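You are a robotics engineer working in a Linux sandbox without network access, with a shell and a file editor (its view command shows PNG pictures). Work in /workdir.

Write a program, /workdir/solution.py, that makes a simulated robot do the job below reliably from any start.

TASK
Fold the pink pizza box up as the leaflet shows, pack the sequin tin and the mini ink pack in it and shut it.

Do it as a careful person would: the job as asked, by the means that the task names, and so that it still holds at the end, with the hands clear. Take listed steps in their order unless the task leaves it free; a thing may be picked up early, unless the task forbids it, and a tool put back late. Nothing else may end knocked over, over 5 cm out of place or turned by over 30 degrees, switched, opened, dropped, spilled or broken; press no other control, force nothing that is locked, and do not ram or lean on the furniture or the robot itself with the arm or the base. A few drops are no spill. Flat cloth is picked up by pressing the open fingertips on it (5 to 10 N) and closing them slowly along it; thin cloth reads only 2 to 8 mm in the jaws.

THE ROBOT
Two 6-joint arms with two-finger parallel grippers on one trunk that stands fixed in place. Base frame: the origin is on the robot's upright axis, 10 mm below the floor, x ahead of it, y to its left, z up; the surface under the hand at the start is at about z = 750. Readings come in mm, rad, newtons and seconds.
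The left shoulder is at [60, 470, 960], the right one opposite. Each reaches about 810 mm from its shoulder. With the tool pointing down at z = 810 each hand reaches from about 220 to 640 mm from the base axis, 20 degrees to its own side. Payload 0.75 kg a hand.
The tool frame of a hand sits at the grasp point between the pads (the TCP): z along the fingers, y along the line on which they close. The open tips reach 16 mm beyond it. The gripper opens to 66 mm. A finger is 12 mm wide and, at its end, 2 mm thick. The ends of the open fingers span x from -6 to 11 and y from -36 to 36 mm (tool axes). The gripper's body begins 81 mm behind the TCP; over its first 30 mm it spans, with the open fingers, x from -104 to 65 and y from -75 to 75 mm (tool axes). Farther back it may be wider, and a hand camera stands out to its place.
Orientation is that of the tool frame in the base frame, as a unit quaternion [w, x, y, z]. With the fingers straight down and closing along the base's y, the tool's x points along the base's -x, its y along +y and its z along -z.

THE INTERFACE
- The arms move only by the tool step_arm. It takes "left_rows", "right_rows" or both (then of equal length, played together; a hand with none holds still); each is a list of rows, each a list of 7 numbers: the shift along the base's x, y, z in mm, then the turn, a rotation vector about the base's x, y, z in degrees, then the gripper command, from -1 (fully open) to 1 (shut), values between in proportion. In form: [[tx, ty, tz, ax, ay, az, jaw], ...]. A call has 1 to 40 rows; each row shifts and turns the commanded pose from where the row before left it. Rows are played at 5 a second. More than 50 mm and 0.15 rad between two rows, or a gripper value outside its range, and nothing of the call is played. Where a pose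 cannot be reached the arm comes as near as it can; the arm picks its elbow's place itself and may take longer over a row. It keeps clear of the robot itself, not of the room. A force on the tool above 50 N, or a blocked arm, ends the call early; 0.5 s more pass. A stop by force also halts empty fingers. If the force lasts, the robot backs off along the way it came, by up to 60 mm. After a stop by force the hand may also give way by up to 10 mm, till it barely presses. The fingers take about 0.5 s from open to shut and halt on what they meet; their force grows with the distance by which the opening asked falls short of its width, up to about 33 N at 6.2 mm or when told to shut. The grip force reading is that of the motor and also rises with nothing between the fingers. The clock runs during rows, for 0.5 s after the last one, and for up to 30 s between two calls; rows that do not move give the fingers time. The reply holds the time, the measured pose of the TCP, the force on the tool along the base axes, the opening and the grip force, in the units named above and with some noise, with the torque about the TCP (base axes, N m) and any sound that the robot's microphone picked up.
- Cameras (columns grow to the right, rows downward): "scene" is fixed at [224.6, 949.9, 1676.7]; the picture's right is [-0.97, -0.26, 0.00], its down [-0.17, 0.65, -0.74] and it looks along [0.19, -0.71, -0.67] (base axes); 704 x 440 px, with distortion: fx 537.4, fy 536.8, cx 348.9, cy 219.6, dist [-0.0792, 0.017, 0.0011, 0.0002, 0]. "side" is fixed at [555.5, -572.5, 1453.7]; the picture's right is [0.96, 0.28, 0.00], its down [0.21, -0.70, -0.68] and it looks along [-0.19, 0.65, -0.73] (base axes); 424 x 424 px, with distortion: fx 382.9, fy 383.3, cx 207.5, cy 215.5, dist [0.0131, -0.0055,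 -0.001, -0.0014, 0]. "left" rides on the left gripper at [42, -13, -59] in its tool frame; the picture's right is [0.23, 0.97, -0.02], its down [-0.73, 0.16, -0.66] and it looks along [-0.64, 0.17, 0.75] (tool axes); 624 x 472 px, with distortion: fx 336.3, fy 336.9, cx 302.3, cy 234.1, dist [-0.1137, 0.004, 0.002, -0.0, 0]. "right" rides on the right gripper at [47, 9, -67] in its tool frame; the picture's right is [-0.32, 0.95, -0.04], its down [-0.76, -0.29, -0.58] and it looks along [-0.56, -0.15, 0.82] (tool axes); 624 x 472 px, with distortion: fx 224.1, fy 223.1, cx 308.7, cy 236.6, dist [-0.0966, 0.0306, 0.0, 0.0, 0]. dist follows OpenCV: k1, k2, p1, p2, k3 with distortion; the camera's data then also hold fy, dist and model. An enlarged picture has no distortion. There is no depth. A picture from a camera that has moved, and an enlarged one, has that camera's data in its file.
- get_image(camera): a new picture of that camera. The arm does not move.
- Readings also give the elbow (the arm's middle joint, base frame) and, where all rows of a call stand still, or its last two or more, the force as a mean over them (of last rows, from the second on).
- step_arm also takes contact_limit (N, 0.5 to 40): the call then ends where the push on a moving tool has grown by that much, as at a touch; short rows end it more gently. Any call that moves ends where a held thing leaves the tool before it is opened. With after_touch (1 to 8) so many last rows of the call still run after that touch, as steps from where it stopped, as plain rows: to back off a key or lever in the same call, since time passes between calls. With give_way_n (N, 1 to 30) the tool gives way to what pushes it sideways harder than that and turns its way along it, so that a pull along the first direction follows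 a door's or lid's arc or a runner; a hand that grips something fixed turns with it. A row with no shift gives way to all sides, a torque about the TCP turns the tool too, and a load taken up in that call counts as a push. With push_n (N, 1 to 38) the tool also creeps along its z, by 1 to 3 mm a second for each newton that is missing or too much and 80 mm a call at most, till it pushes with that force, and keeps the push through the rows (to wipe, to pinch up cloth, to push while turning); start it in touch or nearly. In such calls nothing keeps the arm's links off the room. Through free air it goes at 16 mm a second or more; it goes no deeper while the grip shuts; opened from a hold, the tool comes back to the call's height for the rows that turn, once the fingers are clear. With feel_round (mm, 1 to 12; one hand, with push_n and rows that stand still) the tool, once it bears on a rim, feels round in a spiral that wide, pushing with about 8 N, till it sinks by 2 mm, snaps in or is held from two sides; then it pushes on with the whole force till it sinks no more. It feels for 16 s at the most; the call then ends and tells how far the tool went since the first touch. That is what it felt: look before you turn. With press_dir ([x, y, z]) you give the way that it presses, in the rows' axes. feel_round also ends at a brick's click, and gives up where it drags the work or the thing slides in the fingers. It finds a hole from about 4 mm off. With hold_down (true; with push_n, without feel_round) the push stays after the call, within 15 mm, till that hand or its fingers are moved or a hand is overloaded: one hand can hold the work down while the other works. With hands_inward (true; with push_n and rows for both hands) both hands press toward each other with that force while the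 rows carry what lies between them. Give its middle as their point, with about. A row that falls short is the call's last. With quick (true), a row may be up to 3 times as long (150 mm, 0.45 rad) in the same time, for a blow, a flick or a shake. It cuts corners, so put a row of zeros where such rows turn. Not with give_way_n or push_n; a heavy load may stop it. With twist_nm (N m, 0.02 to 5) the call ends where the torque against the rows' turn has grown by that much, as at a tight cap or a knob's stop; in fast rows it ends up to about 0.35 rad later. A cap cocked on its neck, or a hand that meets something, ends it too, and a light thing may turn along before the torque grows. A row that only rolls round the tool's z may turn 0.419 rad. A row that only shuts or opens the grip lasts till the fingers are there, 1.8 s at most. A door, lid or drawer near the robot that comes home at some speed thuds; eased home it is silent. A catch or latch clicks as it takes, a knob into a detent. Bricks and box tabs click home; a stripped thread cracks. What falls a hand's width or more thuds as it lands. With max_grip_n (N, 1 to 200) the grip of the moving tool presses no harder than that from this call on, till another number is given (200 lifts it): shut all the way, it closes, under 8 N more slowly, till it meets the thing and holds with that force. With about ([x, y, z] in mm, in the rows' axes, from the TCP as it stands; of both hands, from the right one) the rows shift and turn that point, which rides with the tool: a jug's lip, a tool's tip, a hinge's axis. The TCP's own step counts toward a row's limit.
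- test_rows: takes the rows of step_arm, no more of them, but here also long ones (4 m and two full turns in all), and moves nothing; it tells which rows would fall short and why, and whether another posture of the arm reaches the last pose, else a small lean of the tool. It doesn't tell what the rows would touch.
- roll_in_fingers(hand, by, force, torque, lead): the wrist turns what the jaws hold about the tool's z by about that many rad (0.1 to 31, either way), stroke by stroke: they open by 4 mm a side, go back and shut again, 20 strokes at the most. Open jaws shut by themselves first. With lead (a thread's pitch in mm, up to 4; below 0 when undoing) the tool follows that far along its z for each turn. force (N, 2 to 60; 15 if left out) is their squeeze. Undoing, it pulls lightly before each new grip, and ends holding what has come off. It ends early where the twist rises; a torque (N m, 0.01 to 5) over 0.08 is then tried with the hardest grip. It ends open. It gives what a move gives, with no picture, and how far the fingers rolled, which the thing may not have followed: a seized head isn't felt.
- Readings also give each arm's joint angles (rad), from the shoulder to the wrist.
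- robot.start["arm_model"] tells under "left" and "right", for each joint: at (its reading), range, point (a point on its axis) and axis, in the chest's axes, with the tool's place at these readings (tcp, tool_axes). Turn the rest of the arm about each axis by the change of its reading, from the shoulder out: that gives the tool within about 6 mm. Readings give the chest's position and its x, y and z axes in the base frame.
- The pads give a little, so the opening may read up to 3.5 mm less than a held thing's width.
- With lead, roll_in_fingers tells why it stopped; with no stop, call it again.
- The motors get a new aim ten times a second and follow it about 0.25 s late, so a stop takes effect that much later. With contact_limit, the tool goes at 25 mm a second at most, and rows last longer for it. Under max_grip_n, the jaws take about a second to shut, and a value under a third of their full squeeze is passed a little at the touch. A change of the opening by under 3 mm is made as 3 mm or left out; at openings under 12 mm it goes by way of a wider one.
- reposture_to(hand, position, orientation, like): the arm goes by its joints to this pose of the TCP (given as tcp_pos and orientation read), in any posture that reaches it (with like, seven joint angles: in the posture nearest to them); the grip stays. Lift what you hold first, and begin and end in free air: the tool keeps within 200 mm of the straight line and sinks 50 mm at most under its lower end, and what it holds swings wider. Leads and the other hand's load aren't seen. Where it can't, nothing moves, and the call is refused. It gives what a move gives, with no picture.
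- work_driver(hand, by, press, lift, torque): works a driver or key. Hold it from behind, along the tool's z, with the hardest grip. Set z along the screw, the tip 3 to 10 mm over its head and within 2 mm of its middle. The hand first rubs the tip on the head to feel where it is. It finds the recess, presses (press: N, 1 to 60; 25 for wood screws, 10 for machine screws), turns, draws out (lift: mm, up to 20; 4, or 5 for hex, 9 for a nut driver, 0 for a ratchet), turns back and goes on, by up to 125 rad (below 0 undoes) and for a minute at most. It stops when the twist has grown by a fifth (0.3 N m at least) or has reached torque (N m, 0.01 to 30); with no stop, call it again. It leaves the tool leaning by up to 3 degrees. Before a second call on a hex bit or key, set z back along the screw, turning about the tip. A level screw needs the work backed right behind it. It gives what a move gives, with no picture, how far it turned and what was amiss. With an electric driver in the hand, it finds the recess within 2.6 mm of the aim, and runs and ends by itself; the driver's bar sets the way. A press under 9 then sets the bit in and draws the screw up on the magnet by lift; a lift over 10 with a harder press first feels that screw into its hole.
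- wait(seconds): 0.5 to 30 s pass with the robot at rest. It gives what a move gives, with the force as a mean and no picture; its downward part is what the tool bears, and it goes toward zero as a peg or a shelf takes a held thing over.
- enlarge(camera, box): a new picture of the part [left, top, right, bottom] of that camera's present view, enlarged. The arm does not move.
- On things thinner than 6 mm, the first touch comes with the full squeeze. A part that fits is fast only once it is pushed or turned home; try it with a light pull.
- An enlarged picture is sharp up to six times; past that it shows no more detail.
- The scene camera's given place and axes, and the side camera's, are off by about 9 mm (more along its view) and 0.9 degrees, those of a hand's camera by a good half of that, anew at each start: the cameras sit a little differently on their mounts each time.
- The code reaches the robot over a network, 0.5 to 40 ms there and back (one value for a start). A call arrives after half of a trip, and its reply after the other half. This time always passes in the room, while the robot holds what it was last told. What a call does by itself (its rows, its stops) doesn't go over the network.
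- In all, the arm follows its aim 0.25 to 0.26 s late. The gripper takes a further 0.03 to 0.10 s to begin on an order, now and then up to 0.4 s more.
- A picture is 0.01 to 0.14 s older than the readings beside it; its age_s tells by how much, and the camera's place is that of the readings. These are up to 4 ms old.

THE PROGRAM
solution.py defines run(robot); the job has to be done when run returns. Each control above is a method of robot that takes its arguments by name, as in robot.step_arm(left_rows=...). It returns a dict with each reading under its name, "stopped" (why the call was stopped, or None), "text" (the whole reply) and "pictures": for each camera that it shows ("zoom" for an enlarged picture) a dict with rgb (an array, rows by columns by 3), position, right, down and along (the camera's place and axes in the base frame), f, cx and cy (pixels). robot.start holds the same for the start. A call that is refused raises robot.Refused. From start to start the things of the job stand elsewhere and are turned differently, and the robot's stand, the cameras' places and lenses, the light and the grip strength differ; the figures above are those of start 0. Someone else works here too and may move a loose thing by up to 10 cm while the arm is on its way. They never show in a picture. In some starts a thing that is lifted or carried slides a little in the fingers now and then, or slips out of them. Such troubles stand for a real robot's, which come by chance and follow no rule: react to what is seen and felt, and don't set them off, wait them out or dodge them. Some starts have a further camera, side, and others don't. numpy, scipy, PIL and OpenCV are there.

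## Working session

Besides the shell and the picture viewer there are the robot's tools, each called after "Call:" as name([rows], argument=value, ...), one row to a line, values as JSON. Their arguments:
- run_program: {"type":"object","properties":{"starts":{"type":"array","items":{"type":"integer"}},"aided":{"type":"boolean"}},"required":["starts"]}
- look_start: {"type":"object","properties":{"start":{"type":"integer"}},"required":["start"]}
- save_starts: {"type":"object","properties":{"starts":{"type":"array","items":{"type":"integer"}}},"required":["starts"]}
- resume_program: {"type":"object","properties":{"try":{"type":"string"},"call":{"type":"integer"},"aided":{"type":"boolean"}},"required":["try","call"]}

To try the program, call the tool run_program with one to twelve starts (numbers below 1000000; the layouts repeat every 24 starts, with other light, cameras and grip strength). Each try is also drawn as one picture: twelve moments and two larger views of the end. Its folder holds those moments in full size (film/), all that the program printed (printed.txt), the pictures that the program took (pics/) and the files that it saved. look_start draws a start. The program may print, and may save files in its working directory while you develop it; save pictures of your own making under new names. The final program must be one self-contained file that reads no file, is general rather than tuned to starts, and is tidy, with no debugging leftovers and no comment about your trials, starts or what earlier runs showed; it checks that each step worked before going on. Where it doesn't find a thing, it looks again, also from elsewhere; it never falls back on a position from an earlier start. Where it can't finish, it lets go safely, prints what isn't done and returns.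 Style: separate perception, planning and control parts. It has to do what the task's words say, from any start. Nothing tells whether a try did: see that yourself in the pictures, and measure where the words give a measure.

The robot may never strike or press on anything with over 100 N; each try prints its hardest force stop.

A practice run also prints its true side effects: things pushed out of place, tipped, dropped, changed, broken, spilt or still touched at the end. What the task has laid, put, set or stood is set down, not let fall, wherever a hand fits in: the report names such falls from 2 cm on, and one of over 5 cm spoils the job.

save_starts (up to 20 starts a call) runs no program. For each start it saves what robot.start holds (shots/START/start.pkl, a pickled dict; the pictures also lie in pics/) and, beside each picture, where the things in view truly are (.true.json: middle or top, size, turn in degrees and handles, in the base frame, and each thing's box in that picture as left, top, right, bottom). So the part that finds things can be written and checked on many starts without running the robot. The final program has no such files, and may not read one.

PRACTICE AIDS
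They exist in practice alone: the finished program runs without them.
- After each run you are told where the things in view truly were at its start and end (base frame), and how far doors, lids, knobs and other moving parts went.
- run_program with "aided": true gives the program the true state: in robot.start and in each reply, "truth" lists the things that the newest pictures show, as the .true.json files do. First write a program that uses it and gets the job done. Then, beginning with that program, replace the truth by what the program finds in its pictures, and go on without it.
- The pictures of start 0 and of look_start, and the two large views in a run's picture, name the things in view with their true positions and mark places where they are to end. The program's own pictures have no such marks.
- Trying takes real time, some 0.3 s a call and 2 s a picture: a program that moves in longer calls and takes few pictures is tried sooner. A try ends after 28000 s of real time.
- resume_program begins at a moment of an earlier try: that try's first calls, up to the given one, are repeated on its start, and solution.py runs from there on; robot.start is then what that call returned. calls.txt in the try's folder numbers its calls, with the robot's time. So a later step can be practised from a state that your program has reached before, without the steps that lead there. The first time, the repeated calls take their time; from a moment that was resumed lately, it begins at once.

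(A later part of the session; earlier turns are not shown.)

```bash
cd /workdir; cp -r src src_059; ls runs/059_start17; cat runs/059_start17/printed.txt; tail -5 runs/059_start17/calls.txt; tail -12 runs/059_start17/dev.txt; echo ======; cat runs/059_start16/dev.txt | head -60
```

```text
calls.txt
dev.txt
film
film.png
pics
printed.txt
solution.py
state180.pkl
state249.pkl
state284.pkl
state69.pkl
280 747.4 s step_arm
281 755.2 s step_arm
282 756.1 s step_arm
283 756.2 s get_image
284 756.2 s enlarge
228 crease right back ear e 0 -0 -1 F9 w0.8/28 B 395 216 4 RBE150
234  look q0.82 1s B 395 216 4 RBE89 | err  
241 crease left back ear e 0 -2 -0 F4 w0.8/28 B 395 216 4 LBE147
247  look q0.84 1s B 395 216 4 LBE88 | err  
[249 fold_ears done]
255 pinch e 2 -0 -1 F21 w47.9/8 B 393 212 4 
256 half e -0 -1 -1 F22 w47.5/7 B 392 215 4 IW21
258 peak e -1 -1 -1 F20 w47.0/14 B 392 215 4 IW43 LFE98
265  look q0.83 1s B 391 215 4 IW22 LFE89 | err  
277 crease front wall e 1 -1 -1 F11 w2.1/8 B 391 216 4 FW61 WT-4 IW1
284  look q0.82 4s B 388 218 4 FW32 WT1 IW14 | err  
[284 raise_front_wall done]
======
72  item ST [0.81, 0.74, 0.73, 0.71] err -0.5 1.3 0.6 w-2.0 in box 118 -245 23
72  item MIP [0.31, 0.78, 0.77, 0.73] err -1.3 2.5 0.7 w-0.8 in box 141 -322 24
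[73 survey done]
  move to 362 140 -58
85  look q0.97 1s B 377 125 -43  | err  
  move to 374 140 -59
97  look q0.97 1s B 377 125 -43  | err  
  move to 374 140 -59
109  look q0.97 1s B 377 125 -43  | err  
  margins 24 23 -2 12
116 pinch e 4 -0 1 F31 w48.5/8 B 374 125 -45 
117 half e 3 -0 1 F32 w48.5/8 B 374 124 -45 LS23
119 peak e 0 -0 0 F27 w48.5/7 B 374 122 -46 LS44
127  look q0.97 2s B 378 120 -45 LS22 | err  
  move to 362 140 -61
139  look q0.96 1s B 373 128 -45  | err  
  move to 362 140 -61
151  look q0.96 1s B 373 129 -45  | err  
  move to 362 140 -61
163  look q0.96 1s B 372 129 -45  | err  
  move to 362 140 -62
175  look q0.96 1s B 372 129 -45  | err  
Trying again: the left hand has no room for its work
183  look q0.96 1s B 372 129 -45  | err  
  move to 362 140 -62
195  look q0.97 1s B 371 129 -46  | err  
  move to 362 140 -54
207  look q0.97 1s B 367 134 -46  | err  
  move to 362 140 -54
219  look q0.97 1s B 366 134 -46  | err  
  move to 362 140 -54
231  look q0.96 1s B 366 133 -46  | err  
Trying again: the left hand has no room for its work
239  look q0.93 1s B 366 133 -46  | err  
  move to 362 140 -54
251  look q0.93 1s B 366 132 -46  | err  
  move to 362 140 -54
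263  look q0.94 1s B 364 136 -46  | err  
  move to 362 140 -54
275  look q0.96 1s B 365 134 -46  | err  
  move to 362 140 -54
287  look q0.96 1s B 366 132 -46  | err  
Trying again: the left hand has no room for its work
295  look q0.96 1s B 366 132 -46  | err  
  move to 362 140 -54
307  look q0.97 1s B 365 136 -46  | err  
  move to 362 140 -55
319  look q0.96 1s B 365 134 -47  | err  
  move to 362 140 -55
331  look q0.96 1s B 365 133 -47  | err  
  move to 362 140 -55
343  look q0.96 1s B 365 133 -47  | err  
Trying again: the left hand has no room for its work
351  look q0.96 1s B 365 133 -47  | err  
  move to 362 140 -55
363  look q0.97 1s B 366 131 -47  | err  
  move to 362 140 -55
375  look q0.96 1s B 365 135 -47  | err  
  move to 362 140 -55
387  look q0.95 1s B 366 133 -47  | err  
```

```bash
cd /workdir && cat src/d_planning.py
```

```text
from b_perception import *
from c_control import *
# ======================================================================================
# Planning: the hands' ways, from the box as it was last seen
# ======================================================================================

TOP = CARD / 2
GRIP_DEPTH, ARM_GIVE = 11, 7
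LEAST_FOR_FORK = 14
PRYING_STYLES = [(-2.0, 22, 3.8, 1.5), (-2.6, 26, 4.8, 1.5), (-1.6, 26, 3.3, 3)]
SLOTS = {TIN: 29, INK_PACK: -35}
SURVEY = {LEFT: [(-150, 35, -150, 330), (180, 0, 0, 220), (-90, 0, 0, 180), (-90, 20, 180, 110),
                 (-90, 25, -90, 130), (-90, 20, 0, 110), (0, 0, 0, 170), (90, 0, 0, 130), (90, 25, 90, 170)],
          RIGHT: [(150, 35, 150, 330), (170, 15, -120, 220), (90, 20, 180, 130), (90, 30, -90, 140),
                  (90, 15, 0, 130), (60, 0, 0, 220), (-10, 15, -120, 180), (45, 22, -135, 200), (115, 27, -75, 220)]}
SURVEY_AIMS = [(380, 170), (380, 300), (380, 20)]
BOX_SEARCH = [(-95, 12, -80, 270), (-150, 30, -150, 330), (0, 0, 0, 260)]
ITEM_SEARCH = [(-40, 15, -120, 160, 150), (120, 8, -140, 170, 150), (150, 35, 150, 330, 600), (30, 0, 0, 280, 600)]
PARKED = {LEFT: shift(330, 480, 1020) @ attitude(-45), RIGHT: shift(330, -260, 990) @ attitude(90, 15, -105)}


def viewpoint(arm, seat, target, turned, height):
    """A pose of this attitude, `height` over the target, from which the hand's camera sees it."""
    camera = turned @ seat
    place = target - camera[:3, 3] + camera[:3, 2] * (height + camera[2, 3]) / camera[2, 2]
    place[:2] = np.clip(place[:2], (290, -430), (450, 600))
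    outward = (place - SHOULDER[arm.hand]) * [1, 1, 0]
    place += unit(outward) * max(0, 330 - np.linalg.norm(outward))
    for _ in range(50):
        q = arm.solve(shift(*place) @ turned)
        if q is not None and q[2] > 0.7:
            break
        place -= 10 * unit(outward)
    return shift(*place) @ turned


class Springback:
    """A crease keeps a share of its bend beyond the first few degrees. The share is learnt from the folds made."""

    ELASTIC = 10

    def __init__(self):
        self.share = 0.64

    def rest(self, peak):
        return self.share * (peak - self.ELASTIC)

    def peak(self, rest):
        return self.ELASTIC + rest / self.share

    def learn(self, peak, rest):
        if 0.45 * peak < rest < 0.9 * peak:
            self.share += 0.7 * (rest / (peak - self.ELASTIC) - self.share)


class Straddle:
    """Poses of a hand whose jaws close across a crease, one finger inside it and one outside."""

    def __init__(self, box, name, flip, along=0):
        outline = apply(PANELS[name].unhinge, PANELS[name].corners)
        self.length, self.flip, self.ground = outline[:, 0].max(), flip, box['z']
        self.hinge = box.hinge(name) @ shift(y=outline[outline[:, 0] > self.length - 1, 1].mean() + along)

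    def at(self, x, z, tilt=0, beside=0, skew=0):
        """The point `beside` the hand's middle (outward) is at x, z.

        The wrist tilts inward by `tilt` and leans along the crease by `skew`.
        """
        return (self.hinge @ shift(x, 0, z) @ turn(Y, -tilt) @ shift(x=-beside)
                @ turn(X, skew) @ attitude(-90 * self.flip))


def plan_prying(hand, angle, start_tilt, push, squeeze, inward, tilt=42, foot=2.5):
    """One fingertip holds the flap down just beyond its crease; the other pinches its edge and lifts it."""
    held = hand.length * cos(angle) - foot
    gap = held + 4

    def way(x, z, tilt, width, jaw=None, push=0, **pace):
        return Way(hand.at(x, z, tilt, -width / 2), jaw, push, -hand.flip * width / 2, **pace)

    def lifting(tilts):
        return [way(foot - inward, TOP + 3 * sin(t), t, held, push=push - max(0, t - 15) / 6) for t in tilts]

    touch, press = ([way(foot, TOP, start_tilt, gap, push=force, speed=3) for force in forces] for forces in ((0, 7, 7), (push, push)))
    pinch = [way(foot - inward, TOP, start_tilt, held, held - squeeze, push)] * 4
    lift = lifting((*np.arange(start_tilt, 0.1, 0.3), 0.5, 1.4, *np.arange(3, 22, 1.5)))
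    leave = [way(foot - 2, 6, tilt, held), way(foot - 3, 8, tilt, held, gap + 6), way(foot - 3, 10, tilt * 0.6, gap, spin=4)]
    away = [way(foot - 3, 14, tilt * 0.45, gap, gap + 6, speed=4), way(foot, 50, 0, gap)]
    return [way(foot, 7, start_tilt, gap, gap)], touch, press + pinch, lift, lifting(np.arange(22, tilt + 0.1, 2)), leave, away


class Fork:
    """The jaws close on the two faces of a half-raised flap, which turns it in line with the fingers."""

    def __init__(self, hand, angle, lean):
        self.hand = hand
        height = hand.at(hand.length * cos(angle), hand.length * sin(angle))[2, 3] - hand.ground
        self.depth = depth = min(24, (height - 1) / cos(lean))
        touch = depth * np.tan(np.radians(90 + lean - angle)) + CARD
        gap = min(OPEN, touch + 24)
        self.ready = [Way(self.holding(angle, lean, gap, 8) @ shift(z=-depth - 8), gap)]
        self.ways = [Way(self.holding(angle, lean, gap, 8), speed=6)]
        for width in np.arange(gap - 3.3, 12, -3.3):
            slack = max(0, width - touch)
            turned = 90 + lean - np.degrees(np.arctan2(width - slack - CARD, depth))
            self.ways += [Way(self.holding(turned, lean, width, 8 * slack / (gap - touch)), width, speed=8)]
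        self.ways += [Way(self.holding(90 + lean, lean), SHUT, speed=8)] * 3

    def holding(self, angle, tilt, width=0, out=0):
        edge = self.hand.length * np.array([cos(angle), sin(angle)]) + (out, 0)
        return self.hand.at(*edge, tilt, width / 2) @ shift(z=self.depth)


def plan_wall_fold(hand, angle, lean, peak, rest):
    fork = Fork(hand, angle, lean)
    bend = [Way(shift(z=1) @ fork.holding(a, a - 90)) for a in np.linspace(90 + lean, peak, 14)]
    back = [Way(shift(z=1) @ fork.holding(a, a - 90)) for a in np.linspace(peak, rest, 11)]
    return fork.ready, fork.ways + bend, back + plan_leaving(back[-1].T, fork.depth)


def plan_raising(box, flip, peak=65, lean=-35, end_lean=-38):
    """Takes the front flap by its end and draws the front wall up by it."""
    fork = Fork(Straddle(box, 'inner wall', flip), box['inner wall'], lean)
    held = inv(box.but({'inner wall': 90 + lean}).placed['inner wall']) @ fork.ways[-1].T

    def way(front, slope):
        bent = box.but({'front wall': front, 'inner wall': slope - front})
        return Way(bent.placed['inner wall'] @ held, speed=5)

    lift = [way(peak * t, 90 + lean + (end_lean - lean) * t * t) for t in np.linspace(0, 1, 12)]
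    back = [way(peak * (1 - 0.45 * t), 90 + end_lean + (lean - end_lean) * t) for t in np.linspace(0, 1, 6)]
    return fork.ready, fork.ways + lift, back + plan_leaving(back[-1].T, fork.depth)


def on_edge(box, name, point, depth, skew=0, flip=1):
    """The hand on the two faces of a panel, `depth` past a point (flat x, y) of its edge.

    Without skew the fingers point at the panel's crease; skew turns them in the panel's plane.
    """
    flat = shift(*point) @ pose(PANELS[name].hinge[:3, :3]) @ turn(Z, skew)
    return box.placed[name] @ flat @ turn(Y, 90) @ attitude(90 * flip) @ shift(z=depth)


def plan_taking(T, depth, gap=26):
    return [Way(T @ shift(z=-depth - 12), gap)], [Way(T, speed=10)] + [Way(T, SHUT)] * 4


def plan_leaving(T, depth, gap=26):
    return [Way(T, gap)] * 3 + [Way(T @ shift(z=-depth - 15), speed=12)]


def slide_between(box, goal, steps=8):
    """The motions that take the box, step by step, to its goal."""
    start, end = (apply(b.frame, 50 * Y) for b in (box, goal))
    return np.array([shift(*start + t * (end - start)) @ turn(Z, t * wrap(goal['yaw'] - box['yaw'])) @ shift(*-start)
                     for t in np.linspace(0, 1, steps)])


def plan_carry(box, goal, side, skew, flip, lift=5):
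    """Takes the box by a side wall to its goal."""
    start = on_edge(box, side + ' side', (SIDES[side] * (HALF_WIDTH + WALL), 20), 26, skew, flip)
    path = slide_between(box, goal) @ start
    ready, take = plan_taking(start, 26)
    carry = [Way(shift(z=lift) @ T, speed=12, spin=4) for T in path]
    return ready, take + carry + [Way(path[-1], speed=6)] + plan_leaving(path[-1], 26)


def plan_drag(box, goal, y, turned, push=14):
    """Slides the flat card to its goal under two fingertips."""
    ready, press = plan_pressing(box, 0, y, turned, OPEN, push)
    path = slide_between(box, goal) @ press[0].T
    path[1:, :3, 3] += ARM_GIVE * unit(difference(path[0], path[-1])[0])
    return ready, press + [Way(T, push=push, speed=8, spin=3) for T in path] + [Way(shift(z=30) @ path[-1], speed=10)]


def plans_to_move(box, goal):
    walls = [side for side in ('right', 'left') if box[side + ' side'] > 65]
    yield from (plan_carry(box, goal, side, skew, flip) for skew in (0, 20, -20) for side in walls for flip in (1, -1))
    yield from (plan_drag(box, goal, y, attitude(yaw, lean, yaw))
                for y in (50, 150) for lean in (0, 20, -20) for yaw in (-90, 90, 0, 180) if len(walls) < 2)


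def plan_pressing(box, x, y, turned, gap, push):
    """Two fingertips hold the flat card down."""
    T = box.frame @ shift(x, y, TOP + 6 * abs(turned[2, 0])) @ turned
    return [Way(shift(z=9) @ T, gap)], [Way(T, speed=3)] + [Way(T, push=push)] * 2


def plan_ear(box, name, peak, rest, flip):
    """Takes an ear by its faces from above and turns it about its crease."""
    side, end, _ = name.split()
    s, e = SIDES[side], 1 if end == 'back' else -1
    upright = box.but({side + ' side': max(box[side + ' side'], 84)})

    def holding(angle):
        return on_edge(upright.but({name: angle}), name, (s * 131.7, e * 98), 22, -90 * s * e, flip)

    fold = [Way(holding(a), spin=8) for a in np.linspace(box[name], peak, 19)]
    back = [Way(holding(a), spin=8) for a in np.linspace(peak, rest, 8)]
    return (*plan_taking(fold[0].T, 22), fold, back + plan_leaving(back[-1].T, 22))


def plan_rolling(box, skew):
    """One finger pushes the front flap up and rolls it over; then the jaws clamp the doubled wall.

    Halfway over, the finger holds the wall back, for a wall that is dragged inward swings the ears under the flap.
    A flap that is well bent already no longer takes the wall upright, so the other finger then backs the wall.
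    """
    hand = Straddle(box, 'front wall', -1, -25)
    bent = np.clip(box['wall top'] + box['inner wall'] - 10, 0, 120)
    behind, most_lean, aside = (25, 42, (22, 0, 0)) if bent < 50 else (3, 58, (34, 0, 18))

    def way(x, z, lean, width, **more):
        return Way(hand.at(x, z, -lean, -width / 2, skew * max(0, 1 - (lean / 45) ** 2)), width, **more)

    def on_flap(angle, wall=90, behind=behind, speed=4):
        lever = np.interp(angle, (20, 45, 90, 125, 156), (34, 37, 33.5, 34, 46))
        crease = box.but({'front wall': wall, 'wall top': 0.2 * angle}).hinge('inner wall')
        x, _, z = apply(inv(hand.hinge) @ crease @ turn(Y, -0.8 * angle), (lever, 0, -TOP))
        lean = min(np.interp(angle, (50, 90, 140), (42, 22, 0)) + 90 - wall, most_lean)
        return way(x, z, lean, min(OPEN, (behind - x * sin(wall) + z * cos(wall)) / sin(lean + wall)),
                   push=3 * max(0, sin(angle + wall - 90)), speed=speed)

    sweep = [on_flap(bent, wall, speed=6) for wall in np.linspace(box['front wall'], 89, 7)]
    ready = Way(shift(*hand.hinge[:3, :3] @ aside) @ sweep[0].T, sweep[0].jaw)
    roll = [on_flap(max(a, bent), np.interp(a, (50, 76, 116, 140), (90, 85, 85, 90))) for a in range(20, 158, 8)]
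    narrow = [on_flap(156, 90, gap) for gap in range(behind - 6, 4, -6)]
    clamp = [way(-12, 13, 0, 18), *[Way(way(-5.6, 13, 0, 6.4).T, 4.5)] * 4]
    leave = [Way(clamp[0].T, 24)] * 3 + [Way(shift(z=60) @ clamp[0].T, speed=12)]
    return [ready], sweep, roll[:7], roll[7:-2], roll[-2:] + narrow, clamp, leave


def plan_latching(box, aside=0):
    """The edge of the shut fingertips lies across the doubled front wall and presses on it, harder and harder."""
    def over(y, z):
        return box.frame @ shift(62, y - 62.5, z) @ attitude(-70, 38, 37)

    press = [Way(over(aside, 57), push=force, speed=3) for force in (0, 10, 20, 25, 30, 35, 35, 39, 39, 43, 43, 47)]
    return [Way(over(80, 80), SHUT)], [Way(over(0, 70), speed=15)], press, [Way(over(0, 70)), Way(over(80, 85))]


def plan_steadying(box, side, y, skew, flip, angle=90.5, push=6, depth=26):
    """Holds a side wall upright, and the box down by it."""
    name = side + ' side'
    start, end = (on_edge(b, name, (SIDES[side] * (HALF_WIDTH + WALL), y), depth, skew * SIDES[side], flip)
                  for b in (box, box.but({name: angle})))
    ready, take = plan_taking(start, depth)
    return ready, take + [Way(end, speed=3), Way(end, push=push)], plan_leaving(end, depth)


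def tipped(box, angle):
    """The motion that tips the tray over its back edge."""
    edge = box.frame @ shift(y=HALF_LENGTH)
    return edge @ turn(X, -angle) @ inv(edge)


def plan_tipping(box, yaw, peak=91):
    """Takes the tray by its front wall and tips it up against the back wall, which lies on the table."""
    start = box.frame @ shift(0, 2.4 - HALF_LENGTH, WALL - 26) @ attitude(yaw)
    tip = [Way(tipped(box, a) @ start, push=3) for a in np.linspace(0, peak, 19)]
    return (*plan_taking(start, 26), tip, [Way(way.T) for way in tip[::-1]] + plan_leaving(start, 26))


def plan_pinning(box, push=16):
    """Both fingers, lying low, hold the tray down by the top of its front wall."""
    T = box.frame @ shift(0, 17 - HALF_LENGTH, WALL + 6) @ attitude(90, 55, -90)
    return [Way(shift(z=12) @ T, 50)], [Way(T, speed=3)] + [Way(T, push=push)] * 2, [Way(shift(z=6) @ T), Way(T @ shift(z=-75))]


def plan_wing(box, side, peak, rest, flip, skew=70, depth=18):
    """Takes a wing by its front corner, the fingers nearly along its crease, and turns it."""
    name, s = side + ' lid wing', SIDES[side]

    def holding(angle):
        return on_edge(box.but({name: angle}), name, (s * 116, 219), depth, s * skew, flip)

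    fold = [Way(holding(a), spin=8) for a in np.linspace(box[name] + 15, peak, 21)]
    back = [Way(holding(a)) for a in np.linspace(peak, rest + 10, 24)]
    start = pose(fold[0].T[:3, :3], holding(box[name])[:3, 3])
    return (*plan_taking(start, depth, 30), fold, back + plan_leaving(back[-1].T, depth, 34))


def plan_flap(box, peak, rest, flip, low=15, depth=24):
    """Takes the lid's flap by its end, tips the box back by it, and bends it against the table."""
    slope = box['back wall'] + box['lid']

    def holding(angle, share):
        T = on_edge(box.but({'lid flap': angle}), 'lid flap', (0, 282.7), depth, 0, flip)
        return tipped(box, share * (slope - low)) @ T

    first = box['lid flap']
    fold = [Way(holding(first + t * (peak - first), t)) for t in np.linspace(0, 1, 16)]
    back = [Way(holding(rest + t * (peak - rest), t)) for t in np.linspace(1, 0, 10)]
    return (*plan_taking(fold[0].T, depth), fold, back + plan_leaving(back[-1].T, depth))


def tray_walls(box):
    return [Block(box.frame @ turn(Z, yaw) @ shift(inner + 12, 0, WALL), (24, 170))
            for yaw, inner in ((0, 81), (90, 62), (180, 81), (270, 60))]


def lies_in(thing, box):
    x, y, z = apply(inv(box.frame), thing.top)
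    return abs(x) < HALF_WIDTH - 18 and abs(y) < HALF_LENGTH - 20 and z < thing.size[2] + 8


def plan_setting_down(box, size, x, yaw, lean):
    end = box.frame @ shift(x, 4, TOP + size[2] - GRIP_DEPTH) @ attitude(yaw, lean, yaw)
    high = shift(z=WALL + 10) @ end
    return ([Way(high, size[1])], [Way(shift(z=10) @ end, speed=10), Way(end, push=1, speed=3)],
            [Way(end, min(OPEN, size[1] + 8))] * 4 + [Way(high, speed=10)])


def plan_fetching(thing, box, high, spin):
    """Takes a thing, turns it by `spin` on a low way to the tray, and lifts it over the front wall."""
    start = pose((turn(Z, -spin) @ high)[:3, :3], thing.top - GRIP_DEPTH * Z)
    outside = high[:3, 3] - 135 * box.frame[:3, 1]
    path = np.linspace(start[:3, 3], outside, 12)
    beside_tray = min(wall.beside(path).min() for wall in tray_walls(box)) < 28
    path[:, 2] = outside[2] if beside_tray else start[2, 3] + 25
    carry = [Way(pose((turn(Z, a) @ start)[:3, :3], point), speed=15) for a, point in zip(np.linspace(0, spin, 12), path)]
    return ([Way(shift(z=35) @ start, min(OPEN, thing.size[1] + 15))], [Way(start, speed=6)], carry,
            [Way(pose(high[:3, :3], outside), speed=12), Way(high, speed=15)])


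def plan_closing(box, flip, lever=52):
    """One finger pushes the lid up and over; the other comes to stand behind the back wall."""
    hand = Straddle(box, 'back wall', flip)

    def way(wall, lid, lean=None, off=TOP):
        x, _, z = apply(inv(hand.hinge) @ box.but({'back wall': wall, 'lid': lid}).placed['lid'],
                        (0, HALF_LENGTH + WALL + lever, -off))
        if lean is None:
            lean = np.degrees(np.arccos(max(cos(60), (2 - x) / 65)))
        width = np.interp(wall, (60, 90), (30, OPEN))
        return Way(hand.at(x, z, -lean, -width / 2), width, speed=5)

    wall, lid = box['back wall'], box['lid']
    ready = way(wall, lid, 66, 12)
    up = [way(a, lid, np.interp(a, (wall, 90), (66, 60))) for a in np.linspace(wall, 90, 8)]
    over = [way(90, a) for a in np.linspace(lid, 60, 13)]
    down = [way(90, a) for a in np.linspace(60, 77, 8)]
    home = [way(90, a) for a in np.linspace(77, 90, 5)] + [Way(way(90, 94).T, push=6)] * 2
    return [Way(ready.T @ shift(z=-75), ready.jaw)], [ready] + up + over, down, home, [way(90, 86), Way(way(90, 86).T @ shift(z=-50))]


def plan_tucking(box, bend, lever=22):
    """The fingertips push the lid's flap in and follow it down into the tray.

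    They bend it no more than they must, for it is the flap's spring that keeps the lid shut.
    """
    def way(lid, flap, off=0):
        panel = box.but({'back wall': 90, 'lid': lid, 'lid flap': flap}).placed['lid flap']
        point = apply(panel, (0, 238.6 + lever, -TOP - 2 - off))
        return Way(pose((box.frame @ attitude(90, 55, -90))[:3, :3], point), 50, speed=5)

    first = box['lid flap']
    push = [way(60, a) for a in np.linspace(first, bend, 10)]
    down = [way(a, bend) for a in np.linspace(60, 77, 8)]
    ready = way(60, first, 24)
    return [Way(ready.T @ shift(z=-50), 50)], [ready] + push, down, [Way(down[-1].T @ shift(z=-30))]


# ---- The steps of each stage: a hand, and the plans that it may choose from, the most liked first. ----

def straddles(box, name):
    return sorted((Straddle(box, name, flip) for flip in (1, -1)), key=lambda hand: -hand.at(0, 0)[1, 0])


def board_step(board):
    """The fingertips keep the board from sliding. They are aimed a little above it; their push brings them down."""
    spots = [(x, y, 1) for x in np.linspace(-1, 1, 5) for y in np.linspace(-1, 1, 5)] * np.r_[board.size / 2 - 25, 7]
    poses = (shift(*apply(board.frame, spot)) @ attitude(yaw, 12, -130)
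             for spot in sorted(spots, key=np.linalg.norm) for yaw in (90, 0))
    return RIGHT, [([Way(shift(z=9) @ T, 30)], [Way(T, push=force, speed=3) for force in (0, 5, 10, 15, 18, 18)]) for T in poses]


def prying_step(box, name, slips=0):
    style = PRYING_STYLES[slips % len(PRYING_STYLES)]
    return LEFT, [plan_prying(hand, box[name], *style) for hand in straddles(box, name)]


def wall_step(box, name, angle, peak, rest):
    leans = {max(angle - 90, min(angle - slope, -10)) for slope in (48, 44)}
    return LEFT, [plan_wall_fold(hand, angle, lean, peak, rest) for lean in sorted(leans) for hand in straddles(box, name)]


def wall_peak(angle, card):
    return min(card.peak(88), 137) if angle > 36 else 100


def side_wall_steps(box, name, card):
    """What is left to do: prying the wall off the table, bending it upright, and bending it past that."""
    angle, steps = box[name], []
    if angle < LEAST_FOR_FORK:
        steps.append(prying_step(box, name))
        angle = card.rest(44)
    for _ in range(1 + (angle <= 36)):
        peak = wall_peak(angle, card)
        steps.append(wall_step(box, name, angle, peak, card.rest(peak)))
        angle = max(card.rest(peak), 45)
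    return steps


def holding_step(box):
    return RIGHT, [plan_pressing(box, 25, -160, attitude(*turned), 4, 13) for turned in ((-30, 44, -90), (-15, 40, -95))]


def ear_step(box, name, peak, rest):
    return LEFT, [plan_ear(box, name, peak, rest, flip) for flip in (1, -1)]


def raising_steps(box):
    return [(LEFT, [plan_pressing(box, 0, 15, attitude(yaw, 38, 90), 4, 14) for yaw in (90, 45, 0)]),
            (RIGHT, [plan_raising(box, flip) for flip in (1, -1)])]


def rolling_steps(box):
    return [(LEFT, [plan_steadying(box, 'right', 28, 30, flip) for flip in (1, -1)]),
            (RIGHT, [plan_rolling(box, skew) for skew in (24, 30)]), (LEFT, [plan_latching(box)])]


def tipping_step(box):
    return LEFT, [plan_tipping(box, yaw) for yaw in (0, 180)]


def pinning_step(box):
    return RIGHT, [plan_pinning(box)]


def wing_step(box, side, peak, rest):
    return LEFT, [plan_wing(box, side, peak, rest, flip * SIDES[side]) for flip in (1, -1)]


def flap_step(box, peak, rest):
    return LEFT, [plan_flap(box, peak, rest, flip) for flip in (-1, 1)]


def setting_step(box, size, x):
    return RIGHT, [plan_setting_down(box, size, x, yaw + flip, lean * cos(flip))
                   for lean in (0, 10, 16, 22, 28, 33) for yaw in (-90, -100, -110) for flip in (0, 180)]


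def closing_steps(box, bend=112):
    return [pinning_step(box), (LEFT, [plan_closing(box, flip) for flip in (1, -1)]), (RIGHT, [plan_tucking(box, bend)])]


def displaced(plan, motion, wider=0):
    return [[Way(motion @ way.T, way.jaw and min(OPEN, way.jaw + wider), way.push, way.at, way.speed, way.spin) for way in part]
            for part in plan]


def remoteness(places, x, y, yaw):
    return np.linalg.norm(np.c_[places[:, :2] - (x, y), 3 * wrap(places[:, 2] - yaw)], axis=1)


class Workspace:
    """Judges plans by their margin in mm: to the joints' limits, the robot's platform and what is on the table."""

    ENOUGH, AMPLE = 5, 18

    def __init__(self, arms, table):
        self.arms, self.table = arms, table
        self.things, self.packed = {}, []

    def move_packed(self, motion):
        for item in self.packed:
            thing = self.things[item]
            self.things[item] = Block(motion @ thing.frame, thing.size, thing.rounding)

    def free(self, points, blocks=None):
        if blocks is None:
            blocks = [block for item, block in self.things.items() if item not in self.packed]
        return np.minimum.reduce([self.table.distance(points), *(block.distance(points) for block in blocks)])

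    def under_board(self, box):
        return self.table.board.distance(place_points(box, EDGE_PANEL, EDGE_POINT)).min() < -2

    def hand_margins(self, hand, plan, motions=np.eye(4)[None], blocks=None):
        ways = [way for part in plan for way in part]
        jaws = np.array(list(accumulate((way.jaw for way in ways), lambda a, b: a if b is None else b)))
        T = motions[:, None] @ np.array([shift(z=60) @ ways[0].T] + [way.T for way in ways])
        q = self.arms[hand].joints_at(T)
        stretch = np.linalg.norm(T[..., :3, 3] - HAND_LENGTH * T[..., :3, 2] - SHOULDER[hand], axis=-1).max(1)
        joints = np.minimum(120 * np.minimum(q - JOINT_LOW, JOINT_HIGH - q).min((1, 2)), FULL_STRETCH - stretch)
        joints[(joints < 1) | (np.abs(np.diff(q, axis=1)).max((1, 2)) > 2)] = -99
        some = np.linspace(0, len(ways) - 1, min(len(ways), 24)).astype(int)
        T, outline = T[:, some + 1], np.array([hand_outline(jaw) for jaw in jaws[some]])
        points = outline @ T[..., :3, :3].swapaxes(2, 3) + T[..., None, :3, 3]
        platform = np.minimum(np.maximum(points[..., 0] - PLATFORM_FRONT, points[..., 2] - PLATFORM_TOP),
                              np.linalg.norm((points - SHOULDER[hand])[..., :2], axis=-1) - ARM_FOOT_RADIUS)
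        on_table = np.where(points[..., 2] < self.table.z + 3, self.table.inward(points) + 5, np.inf)
        return np.minimum(joints, np.minimum.reduce([self.free(points, blocks), platform, on_table]).min((1, 2)))

    def box_margins(self, box, motions):
        """The card is to be clear of other things, with its base and lid well on the table.

        Once the tray is made, the lid has to be free to rise past the robot's platform.
        """
        def moved(points):
            return points @ motions[:, :3, :3].swapaxes(1, 2) + motions[:, None, :3, 3]

        points = moved(place_points(box, EDGE_PANEL[::5], EDGE_POINT[::5]))
        borne = self.table.inward(moved(apply(box.frame, [(0, 0, 0), (0, 180, 0)]))) - (45, 15)
        overhead = points[..., 0] - PLATFORM_FRONT + (8 if box['front wall'] > 80 else np.inf)
        return np.minimum(np.minimum(self.free(points), overhead).min(1), borne.min(1))

    def choose(self, hand, plans, blocks=None):
        """The first plan with enough margin, else the one with most; and that margin."""
        best = None, -np.inf
        for plan in plans:
            margin = self.hand_margins(hand, plan, blocks=blocks)[0]
            best = max(best, (plan, margin), key=lambda choice: choice[1])
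            if margin > self.ENOUGH:
                break
        return best

    def margins(self, box, steps, motions, floor=-25):
        margins = np.minimum(self.box_margins(box, motions), self.AMPLE)
        for hand, plans in steps:
            left = margins > floor
            margins[left] = np.minimum(margins[left], np.max([self.hand_margins(hand, plan, motions[left]) for plan in plans], 0))
        return margins

    def rate_places(self, box, steps):
        """Places (x, y, yaw) for the box with their margins for these steps, and their merits given the way there."""
        flat = max(box['left side'], box['right side']) < 65
        yaws = wrap(box['yaw'] + np.array([0, -8, 8, -16, 16])) if flat else range(-36, 37, 8)
        places = np.array([(x, y, yaw) for x in range(290, 500, 12) for y in range(20, 400, 20) for yaw in yaws])
        motions = np.array([shift(x, y, box['z']) @ turn(Z, yaw) for x, y, yaw in places]) @ inv(box.frame)
        margins = self.margins(box, steps, motions)
        return places, margins, margins - (0.06 if flat else 0.01) * remoteness(places, box['x'], box['y'], box['yaw'] * flat)

    def plan_room(self, box, steps, enough):
        """A better place for the box to do these steps at and a plan to move it there, or None if it may stay."""
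        now = self.margins(box, steps, np.eye(4)[None])[0]
        if now > enough:
            return None
        places, margins, merits = self.rate_places(box, steps)
        order = np.argsort(remoteness(places, *places[merits.argmax()]) - 8 * np.maximum(margins, -25))
        worth = (margins > now + 4) & (remoteness(places, box['x'], box['y'], box['yaw']) > 7)
        for place in places[order[worth[order]][:200]]:
            goal = box.but(zip(('x', 'y', 'yaw'), place))
            on_way = self.box_margins(box, slide_between(box, goal))
            if on_way.min() > min(0, on_way[0], on_way[-1]) - 10:
                plan, margin = self.choose(LEFT, plans_to_move(box, goal))
                if margin > 0:
                    return goal, plan
        return None

    def plan_packing(self, item, box):
        """The plans to fetch an item and to set it down that have most margin together."""
        thing, others = self.things[item], [block for other, block in self.things.items() if other is not item]
        best = -10, None, None
        for setting in setting_step(box, thing.size, SLOTS[item])[1]:
            high = setting[0][0].T
            limit = min(self.hand_margins(RIGHT, setting, blocks=others + tray_walls(box))[0], self.ENOUGH)
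            spins = np.arange(-360, 361, 15 if thing.rounding else 180) + wrap(bearing(high[:3, 1]) - 90 - thing.yaw, 180)
            if limit > best[0]:
                plans = (plan_fetching(thing, box, high, spin) for spin in sorted(spins, key=abs))
                fetching, margin = self.choose(RIGHT, plans, others)
                best = max(best, (min(margin, limit), fetching, setting), key=lambda choice: choice[0])
        self.last = best[0]
        if best[1] is None:
            raise Trouble(f'the {item.name} is out of reach')
        return best[1:]
```

```bash
cd /workdir && sed -n '/raise_front_wall done/,$p' runs/059_start10/dev.txt | head -60; echo =====19; sed -n '/roll_inner_wall done/,$p' runs/059_start19/dev.txt
```

```text
[321 raise_front_wall done]
  move to 326 160 12
333  look q0.73 1s B 326 155 11 RS80 | err  
345 swept e -1 -1 -0 F15 w32.0/0 B 330 151 12 FW81 WT4 IW13 RS91
361 over e 2 7 20 F25 w52.4/0 B 330 151 11 FW91 WT17 IW96 LS86 LFE97 RFE110
371 over e 0 7 19 F27 w52.9/0 B 330 151 12 FW85 WT12 IW105 LFE89 RFE102
381 over e -0 7 21 F29 w53.6/0 B 330 151 12 FW80 LS89
396 rolled e 2 7 30 F36 w36.8/23 B 331 150 12 FW84 WT-2 IW120 LFE94 RFE100
398 clamped e 2 9 31 F10 w17.2/33 B 331 152 13 FW91 WT5 IW128 LS86 LFE90 RFE96
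407  look q0.70 5s B 329 133 14 FW52 IW76 LS81 LFE88 RS82 RFE88 RBE78 | err WT-5 IW+9 LFE+6 RFE+6 
419 swept e -3 -3 -8 F11 w43.2/1 B 334 129 14 FW80 WT9 IW90 LFE103 RS91
435 over e 1 -0 0 F17 w32.4/0 B 334 129 14 FW90 WT15 IW128 LS87 LFE90
437 rolled e -1 0 0 F8 w24.8/1 B 334 129 14 WT26 IW131
439 clamped e -2 -0 -1 F15 w6.0/5 B 334 128 14 t1 WT54 IW125
446 press 0 e -3 2 -1 F6 w0.0/26 B 334 128 14 t1 
447 press 10 e -2 2 -2 F17 w0.0/26 B 334 128 14 t1 
448 press 20 e -3 3 -4 F24 w0.0/26 B 334 128 15 t1 WT82 IW98
449 heard click, click
449 press 25 e -3 3 -5 F30 w0.0/26 B 334 127 15 t1 WT88 IW93
458  look q0.74 2s B 334 128 15  | err  
[458 roll_inner_wall done]
  move to 338 140 -4
470  look q0.78 1s B 336 135 -4  | err  
477 crease back wall e 2 2 0 F11 w5.1/34 B 343 205 -5 t90 WT55 IW125 BW90 L7 RS88 RBE90
494  look q0.41 9s B 335 126 -4 FW52 WT43 IW66 BW40 LS83 LFE87 RBE87 | err x+3 y+4 FW+38 WT+47 IW+24 BW+6 L-7 LS+7 LBE+6 RBE+8 BAD
[494 fold_back_wall done]
507 crease right lid wing e 2 2 0 F3 w0.9/33 B 335 126 -5 FW61 WT36 IW80 BW44 L-0 LF-19 LS91 LFE122 RS91 RFE124 RLW154
527  look q0.49 8s B 336 127 -5 FW50 IW74 L4 LF-8 LS84 LFE92 RS84 RFE93 RLW92 | err y+4 FW+40 WT+51 IW+16 BW+4 L-4 LS+6 LBE+7 RS+6 RBE+7 BAD
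  move to 362 120 -12
549  look q0.53 4s B 359 112 -12 RFE89 | err y+3 FW+40 WT+51 IW+16 LS+6 RS+6 BAD
562 crease left lid wing e -1 2 0 F14 w1.2/33 B 359 112 -13 FW56 IW82 L1 LF-20 LS90 LFE142 LLW153 RS90 RFE143
582  look q0.52 6s B 359 112 -13 FW49 WT39 IW74 L4 LF-8 LS82 LFE95 LLW92 RS83 RFE94 | err FW+41 WT+51 IW+16 LS+8 LFE-5 LBE+5 RS+7 RFE-4 BAD
589 crease lid flap e 1 -3 0 F7 w0.7/32 B 361 122 -13 t29 BW35 L10 LF92
605  look q0.53 6s B 356 114 -14 L7 LF54 | err FW+41 WT+51 IW+16 LS+8 LFE-5 LBE+4 RS+7 BAD
[605 fold_lid done]
611  item ST [0.77, 0.78] err 3.7 1.6 2.9 w-1.8 in box 29 -320 26
   seen 0.8 [ 1.6 -2.3  0. ]
619 carry e 1 5 1 F9 w48.8/8 B 356 114 -14 
620 carry e -2 3 -1 F11 w48.5/7 B 356 114 -14 
621 carry e -1 -0 -0 F13 w48.5/8 B 356 114 -14 
625 carry e -0 -2 -2 F21 w48.5/8 B 356 114 -14 
626 set e 1 1 3 F21 w48.5/8 B 356 114 -14 LFE90 RFE90
633  look q0.57 1s B 356 114 -14  | err FW+43 WT+50 IW+16 LS+8 RS+7 BAD
642  item ST [0.82, 0.84] err -0.5 1.9 1.3 w-0.7 in box 28 3 18
[642 pack TIN done]
648  item MIP [0.8, 0.83] err 2.4 1.6 1.3 w-0.1 in box 4 -229 25
   seen 0.7 [0.7 0.2 0. ]
656 carry e -1 -1 -2 F6 w40.0/6 B 356 114 -14 
657 carry e -1 -0 -1 F7 w40.0/6 B 356 114 -14 
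658 carry e -1 2 1 F10 w40.0/6 B 359 120 -13 
662 carry e 0 -1 -3 F22 w40.0/5 B 359 121 -13 
663 set e -1 1 -2 F21 w40.0/6 B 359 121 -13 FW45 LFE85
670  look q0.57 1s B 359 121 -13 IW71 | err FW+45 WT+50 IW+19 LS+8 LFE+5 RS+8 BAD
679  item MIP [0.82, 0.63] err -0.5 0.9 3.6 w-0.3 in box -39 -2 21
[679 pack INK_PACK done]
692 over e 0 0 2 F6 w65.8/0 B 359 121 -13 FW37 WT46 IW79 BW90 L54 LS90 LFE112 RS89 RFE112 RBE90
693 pushed e -2 0 0 F14 w49.9/0 B 360 120 -13 FW40 IW72 BW86 L62 LF100 LFE90 RFE90
694 down e 1 2 5 F8 w49.9/0 B 360 120 -13 FW46 L76 LF108 LFE96 RFE96
697 home e -2 -1 -1 F9 w66.0/1 B 358 121 -13 FW16 L95 LF77 LFE83 LBE92 RFE83
706  look q0.69 8s B 358 122 -13  | err FW+73 WT+45 IW+16 LFE+7 LBE-6 RFE+7 RBE-6 BAD
=====19
[382 roll_inner_wall done]
389 crease back wall e 5 -10 15 F8 w6.0/26 B 337 176 4 t86 BW75 L10 RBE89
396  look q0.73 2s B 346 126 5 WT85 IW94 BW31 L-0 | err  
[396 fold_back_wall done]
410 crease right lid wing e 7 -5 15 F4 w1.6/26 B 347 123 4 t2 WT97 IW84 BW42 L-15 LF-23 RLW150
420  look q0.76 2s B 345 122 5 BW31 L-9 LF0 RLW90 | err L+4 
  move to 374 120 -12
432  look q0.74 1s B 372 121 -12  | err  
445 crease left lid wing e 8 -6 12 F12 w4.0/26 B 381 115 -17 t2 L-42 LF-14 LLW148
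455  look q0.75 2s B 377 116 -15 L-24 LF-2 LLW89 | err L+4 
468 crease left lid wing e 9 -5 11 F11 w0.0/20 B 377 114 -15 BW25 L-26
478  look q0.77 2s B 377 114 -15  | err  
  move to 374 120 4
490  look q0.75 1s B 372 118 3 RBE86 | err  
Trying again: stopped in row 5 (left hand): the force on the tool passed its limit at 63 N (the readings are from after the stop); the commanded pose is now the measured one
506  look q0.75 1s B 372 118 3  | err L+4 
Trying again: stopped in row 4 (left hand): the force on the tool passed its limit at 62 N (the readings are from after the stop); the commanded pose is now the measured one
522  look q0.75 1s B 372 118 3  | err  
Trying again: stopped in row 4 (left hand): the force on the tool passed its limit at 82 N (the readings are from after the stop); the commanded pose is now the measured one
538  look q0.76 1s B 372 118 3  | err  
Trying again: stopped in row 4 (left hand): the force on the tool passed its limit at 60 N (the readings are from after the stop); the commanded pose is now the measured one
554  look q0.76 1s B 372 118 3  | err  
FAILED fold_lid the lid flap does not stay folded
```

```bash
cd /workdir && for s in 13 14; do echo ===== $s; sed -n '/roll_inner_wall done/,$p' runs/059_start$s/dev.txt | grep -v "item\|carry\|seen\| set "; done
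```

```text
===== 13
[417 roll_inner_wall done]
  move to 338 160 -4
429  look q0.76 1s B 345 157 -5  | err  
436 crease back wall e 3 -1 1 F10 w5.6/20 B 352 224 -6 t90 WT85 IW96 BW90 RBE90
443  look q0.73 1s B 347 154 -5 BW38 | err  
[443 fold_back_wall done]
456 crease right lid wing e 2 1 -2 F4 w1.6/20 B 347 153 -5 WT97 IW84 L-4 LF-21 RLW152
466  look q0.74 2s B 347 151 -5 LF0 RLW91 | err  
  move to 374 160 -12
478  look q0.77 1s B 382 159 -13  | err  
491 crease left lid wing e 1 -1 -1 F9 w1.6/20 B 381 159 -13 LF-20 LLW153
501  look q0.74 2s B 379 158 -12 L-1 LF0 LLW91 | err  
508 crease lid flap e 3 1 2 F10 w1.2/20 B 383 163 -13 t22 LF93
514  look q0.71 2s B 380 160 -13 LF54 | err  
[514 fold_lid done]
  move to 338 120 4
533  look q0.76 1s B 344 116 3  | err  
555  look q0.75 1s B 344 114 3  | err  
[566 pack TIN done]
594  look q0.66 1s B 337 112 1  | err  
[601 pack INK_PACK done]
614 over e 2 0 2 F5 w66.0/1 B 337 112 1 BW90 L55 LBE90
615 pushed e 2 -2 1 F13 w50.0/0 B 338 115 1 LF97
616 down e 8 -5 3 F10 w50.0/0 B 342 116 1 L68 LF93
619 home e 2 0 3 F13 w66.0/0 B 338 116 1 L91 LF-5
628  look q0.65 7s B 334 91 7 BW51 L51 LF16 | err  
  move to 326 120 4
640  look q0.75 1s B 329 158 4 BW37 LF21 LBE87 RBE87 | err  
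653 over e 6 -12 21 F20 w61.2/0 B 332 154 3 BW87 L84 LF-48 LBE90 LLW88 RBE90 RLW88
654 pushed e 2 -1 1 F14 w50.0/0 B 335 161 2 L92 LF-15
655 down e 3 1 4 F6 w50.0/0 B 339 158 3 BW90 L89
Trying again: stopped in row 7 (left hand): the force on the tool passed its limit at 50 N (the readings are from after the stop); the commanded pose is now the measured one
673  look q0.71 5s B 347 152 3 BW51 L54 LF1 | err  
686 over e 6 -11 21 F14 w62.0/0 B 352 147 2 BW87 L85 LF-48
688 pushed e 1 1 0 F14 w50.0/0 B 354 152 2 L92 LF-11
689 down e 2 2 4 F10 w50.0/0 B 358 150 3 BW90 L89 LF-14
Trying again: stopped in row 7 (left hand): the force on the tool passed its limit at 50 N (the readings are from after the stop); the commanded pose is now the measured one
707  look q0.71 7s B 366 145 3 BW51 L54 LF-1 | err y-2 
720 over e 7 -11 22 F12 w61.8/0 B 369 139 1 BW87 L79 LF-31
722 pushed e 1 -1 -0 F14 w50.0/0 B 373 146 1 L92 LF-8
723 down e 2 0 5 F7 w50.0/0 B 376 145 1 BW90 L89
Trying again: stopped in row 7 (left hand): the force on the tool passed its limit at 50 N (the readings are from after the stop); the commanded pose is now the measured one
741  look q0.69 8s B 383 139 2 BW51 L54 LF0 | err  
FAILED shut the lid does not stay shut
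===== 14
[527 roll_inner_wall done]
534 crease back wall e 4 1 1 F11 w5.7/25 B 371 207 11 t90 WT86 IW95 BW90
541  look q0.72 2s B 382 141 11 BW38 | err  
[541 fold_back_wall done]
555 crease right lid wing e 1 4 -1 F4 w1.9/26 B 380 140 11 WT97 IW84 L-6 LF-17 RLW152
565  look q0.73 2s B 378 139 12 L-2 LF0 RLW91 | err  
  move to 374 140 -12
577  look q0.77 1s B 381 146 -12  | err  
590 crease left lid wing e -0 2 -1 F12 w1.9/25 B 384 142 -14 L-8 LF-19 LLW150
600  look q0.76 2s B 382 142 -13 BW41 L-2 LF-2 LLW90 | err  
607 crease lid flap e 1 0 1 F10 w1.1/25 B 379 147 -14 t22 BW36 L2 LF92
613  look q0.75 3s B 377 141 -14 LF54 | err  
[613 fold_lid done]
Trying again: stopped in row 2 (right hand): the held thing left the tool; the commanded pose is now the measured one
641  look q0.74 2s B 377 141 -14  | err  
669  look q0.75 1s B 383 137 -12  | err  
[680 pack TIN done]
708  look q0.74 1s B 379 137 -13  | err  
[715 pack INK_PACK done]
728 over e 1 3 2 F7 w65.7/0 B 379 136 -14 BW90 L55
729 pushed e 1 -2 -2 F12 w50.2/0 B 381 139 -14 L59 LF100
730 down e 1 -6 -3 F15 w50.2/0 B 386 139 -14 L68 LF95
733 home e 3 3 3 F15 w66.1/0 B 383 139 -13 BW88 L93 LF-35
742  look q0.69 6s B 383 144 -13 BW82 L55 LF-6 | err L-5 LF+7 
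754 over e 1 0 -0 F6 w65.4/0 B 383 141 -14 BW85 L67
755 pushed e 1 -0 1 F12 w50.2/0 B 383 142 -14 L79 LF1
756 down e -1 2 4 F12 w50.2/0 B 383 142 -14 BW89 L91 LF-12
759 home e 2 0 3 F17 w66.1/1 B 377 119 -14 
768  look q0.67 6s B 375 120 -14 BW82 L56 LF-3 | err L-7 LF+11 
Trying again: the box has been moved
793  look q0.70 1s B 381 141 -14 LF1 | err RLW-5 
Trying again: the box has been moved
818  look q0.68 1s B 402 167 -23 LF6 | err RLW-12 
FAILED shut the lid does not stay shut
```

```bash
cd /workdir && for t in "crease back wall" "crease lid flap" " over e.*BW\| pushed \| down e\| home e"; do echo "== $t"; for s in 2 8 9 10 11 13 14 15 18 19; do grep "$t" runs/059_start$s/dev.txt | head -4 | sed "s/^/$s: /"; done; done; grep -H "Trying\|LOST" runs/059_start{2,8,9,10,11,15,18,17}/dev.txt | cut -c1-170
```

```text
== crease back wall
2: 453 crease back wall e 2 1 1 F12 w5.7/22 B 354 221 19 t89 BW89
8: 472 crease back wall e 3 -0 -0 F9 w5.5/33 B 381 183 4 t89 BW89
9: 367 crease back wall e 2 1 -0 F11 w5.8/20 B 371 209 12 t89 BW89
10: 477 crease back wall e 2 2 0 F11 w5.1/34 B 343 205 -5 t90 WT55 IW125 BW90 L7 RS88 RBE90
11: 381 crease back wall e 2 2 0 F10 w5.5/23 B 373 206 13 t89 BW89
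13: 436 crease back wall e 3 -1 1 F10 w5.6/20 B 352 224 -6 t90 WT85 IW96 BW90 RBE90
14: 534 crease back wall e 4 1 1 F11 w5.7/25 B 371 207 11 t90 WT86 IW95 BW90
15: 411 crease back wall e -0 1 1 F14 w5.5/33 B 366 212 12 t90 BW90
18: 416 crease back wall e 1 -0 -0 F9 w5.6/33 B 372 186 -3 t90 BW90 LBE90
19: 389 crease back wall e 5 -10 15 F8 w6.0/26 B 337 176 4 t86 BW75 L10 RBE89
== crease lid flap
2: 549 crease lid flap e -1 -3 1 F12 w1.1/22 B 373 149 -14 t19 L2 LF92
8: 544 crease lid flap e 2 -2 1 F10 w0.8/33 B 414 119 -4 t21 L2 LF93
9: 463 crease lid flap e 1 -1 1 F9 w1.1/20 B 419 135 -6 t13 L-7 LF93
10: 589 crease lid flap e 1 -3 0 F7 w0.7/32 B 361 122 -13 t29 BW35 L10 LF92
11: 477 crease lid flap e 1 -0 2 F9 w0.9/23 B 411 139 -4 t21 L1 LF93
13: 508 crease lid flap e 3 1 2 F10 w1.2/20 B 383 163 -13 t22 LF93
14: 607 crease lid flap e 1 0 1 F10 w1.1/25 B 379 147 -14 t22 BW36 L2 LF92
15: 483 crease lid flap e 1 -1 2 F8 w0.8/33 B 377 141 -13 t18 L-3 LF94
18: 500 crease lid flap e 1 -1 0 F10 w0.8/33 B 384 125 -12 t21 L2 LF93
==  over e.*BW\| pushed \| down e\| home e
2: 655 over e -1 2 4 F11 w65.3/0 B 354 114 -8 BW90 L55
2: 656 pushed e 3 0 2 F13 w50.0/0 B 356 114 -8 LF106
2: 657 down e 3 -1 3 F4 w50.0/0 B 356 115 -8 BW87 L80 LF100
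2: 660 home e -1 -1 2 F13 w65.9/1 B 354 115 -7 L95 LF85
8: 677 over e -1 0 3 F5 w65.8/1 B 381 96 -7 BW90 L54 LBE90
8: 678 pushed e 3 -2 1 F15 w49.5/0 B 380 95 -7 L57 LF101
8: 679 down e 4 -1 3 F5 w49.5/0 B 380 96 -7 BW87 L78 LF98
8: 682 home e -4 0 -1 F9 w66.0/1 B 377 99 -7 L95 LF85
9: 565 over e -1 2 2 F9 w65.5/0 B 375 99 -5 BW90 L55 LBE90
9: 566 pushed e 2 -2 -1 F13 w50.0/0 B 377 96 -6 BW85 L63 LF100
9: 567 down e 3 -2 4 F11 w50.0/0 B 377 98 -6 L80 LF97
9: 570 home e -2 -0 -1 F10 w65.9/0 B 376 100 -6 BW88 L95 LF85
10: 692 over e 0 0 2 F6 w65.8/0 B 359 121 -13 FW37 WT46 IW79 BW90 L54 LS90 LFE112 RS89 RFE112 RBE90
10: 693 pushed e -2 0 0 F14 w49.9/0 B 360 120 -13 FW40 IW72 BW86 L62 LF100 LFE90 RFE90
10: 694 down e 1 2 5 F8 w49.9/0 B 360 120 -13 FW46 L76 LF108 LFE96 RFE96
10: 697 home e -2 -1 -1 F9 w66.0/1 B 358 121 -13 FW16 L95 LF77 LFE83 LBE92 RFE83
11: 584 over e 2 6 2 F12 w65.1/0 B 388 97 -6 BW91 L56 LBE90
11: 585 pushed e 2 -1 -1 F12 w49.9/0 B 387 93 -6 LF113
11: 586 down e 0 -1 2 F14 w49.9/0 B 387 94 -6 L74 LF110
11: 589 home e -2 1 -0 F11 w66.0/0 B 384 92 -7 BW88 L95 LF85
13: 614 over e 2 0 2 F5 w66.0/1 B 337 112 1 BW90 L55 LBE90
13: 615 pushed e 2 -2 1 F13 w50.0/0 B 338 115 1 LF97
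13: 616 down e 8 -5 3 F10 w50.0/0 B 342 116 1 L68 LF93
13: 619 home e 2 0 3 F13 w66.0/0 B 338 116 1 L91 LF-5
14: 728 over e 1 3 2 F7 w65.7/0 B 379 136 -14 BW90 L55
14: 729 pushed e 1 -2 -2 F12 w50.2/0 B 381 139 -14 L59 LF100
14: 730 down e 1 -6 -3 F15 w50.2/0 B 386 139 -14 L68 LF95
14: 733 home e 3 3 3 F15 w66.1/0 B 383 139 -13 BW88 L93 LF-35
15: 596 over e 2 3 2 F7 w65.7/0 B 371 128 -14 BW90 L55
15: 597 pushed e -1 -0 3 F12 w49.6/0 B 371 126 -14 BW86 L63 LF99
15: 598 down e 1 -1 3 F10 w49.6/0 B 371 128 -14 L80
15: 601 home e -0 1 0 F12 w66.0/1 B 371 128 -14 L95 LF85
18: 602 over e 2 1 1 F5 w65.8/0 B 375 120 -15 BW90 L55 LBE90
18: 603 pushed e -0 -1 -2 F14 w50.1/0 B 375 120 -14 BW87 L61 LF97
18: 604 down e 1 -1 2 F5 w50.1/0 B 375 122 -15 L77
18: 607 home e -0 0 -1 F9 w66.1/1 B 373 120 -15 L95 LF85
runs/059_start8/dev.txt:Trying again: the sequin tin has been moved
runs/059_start15/dev.txt:Trying again: the mini ink pack has been moved
```

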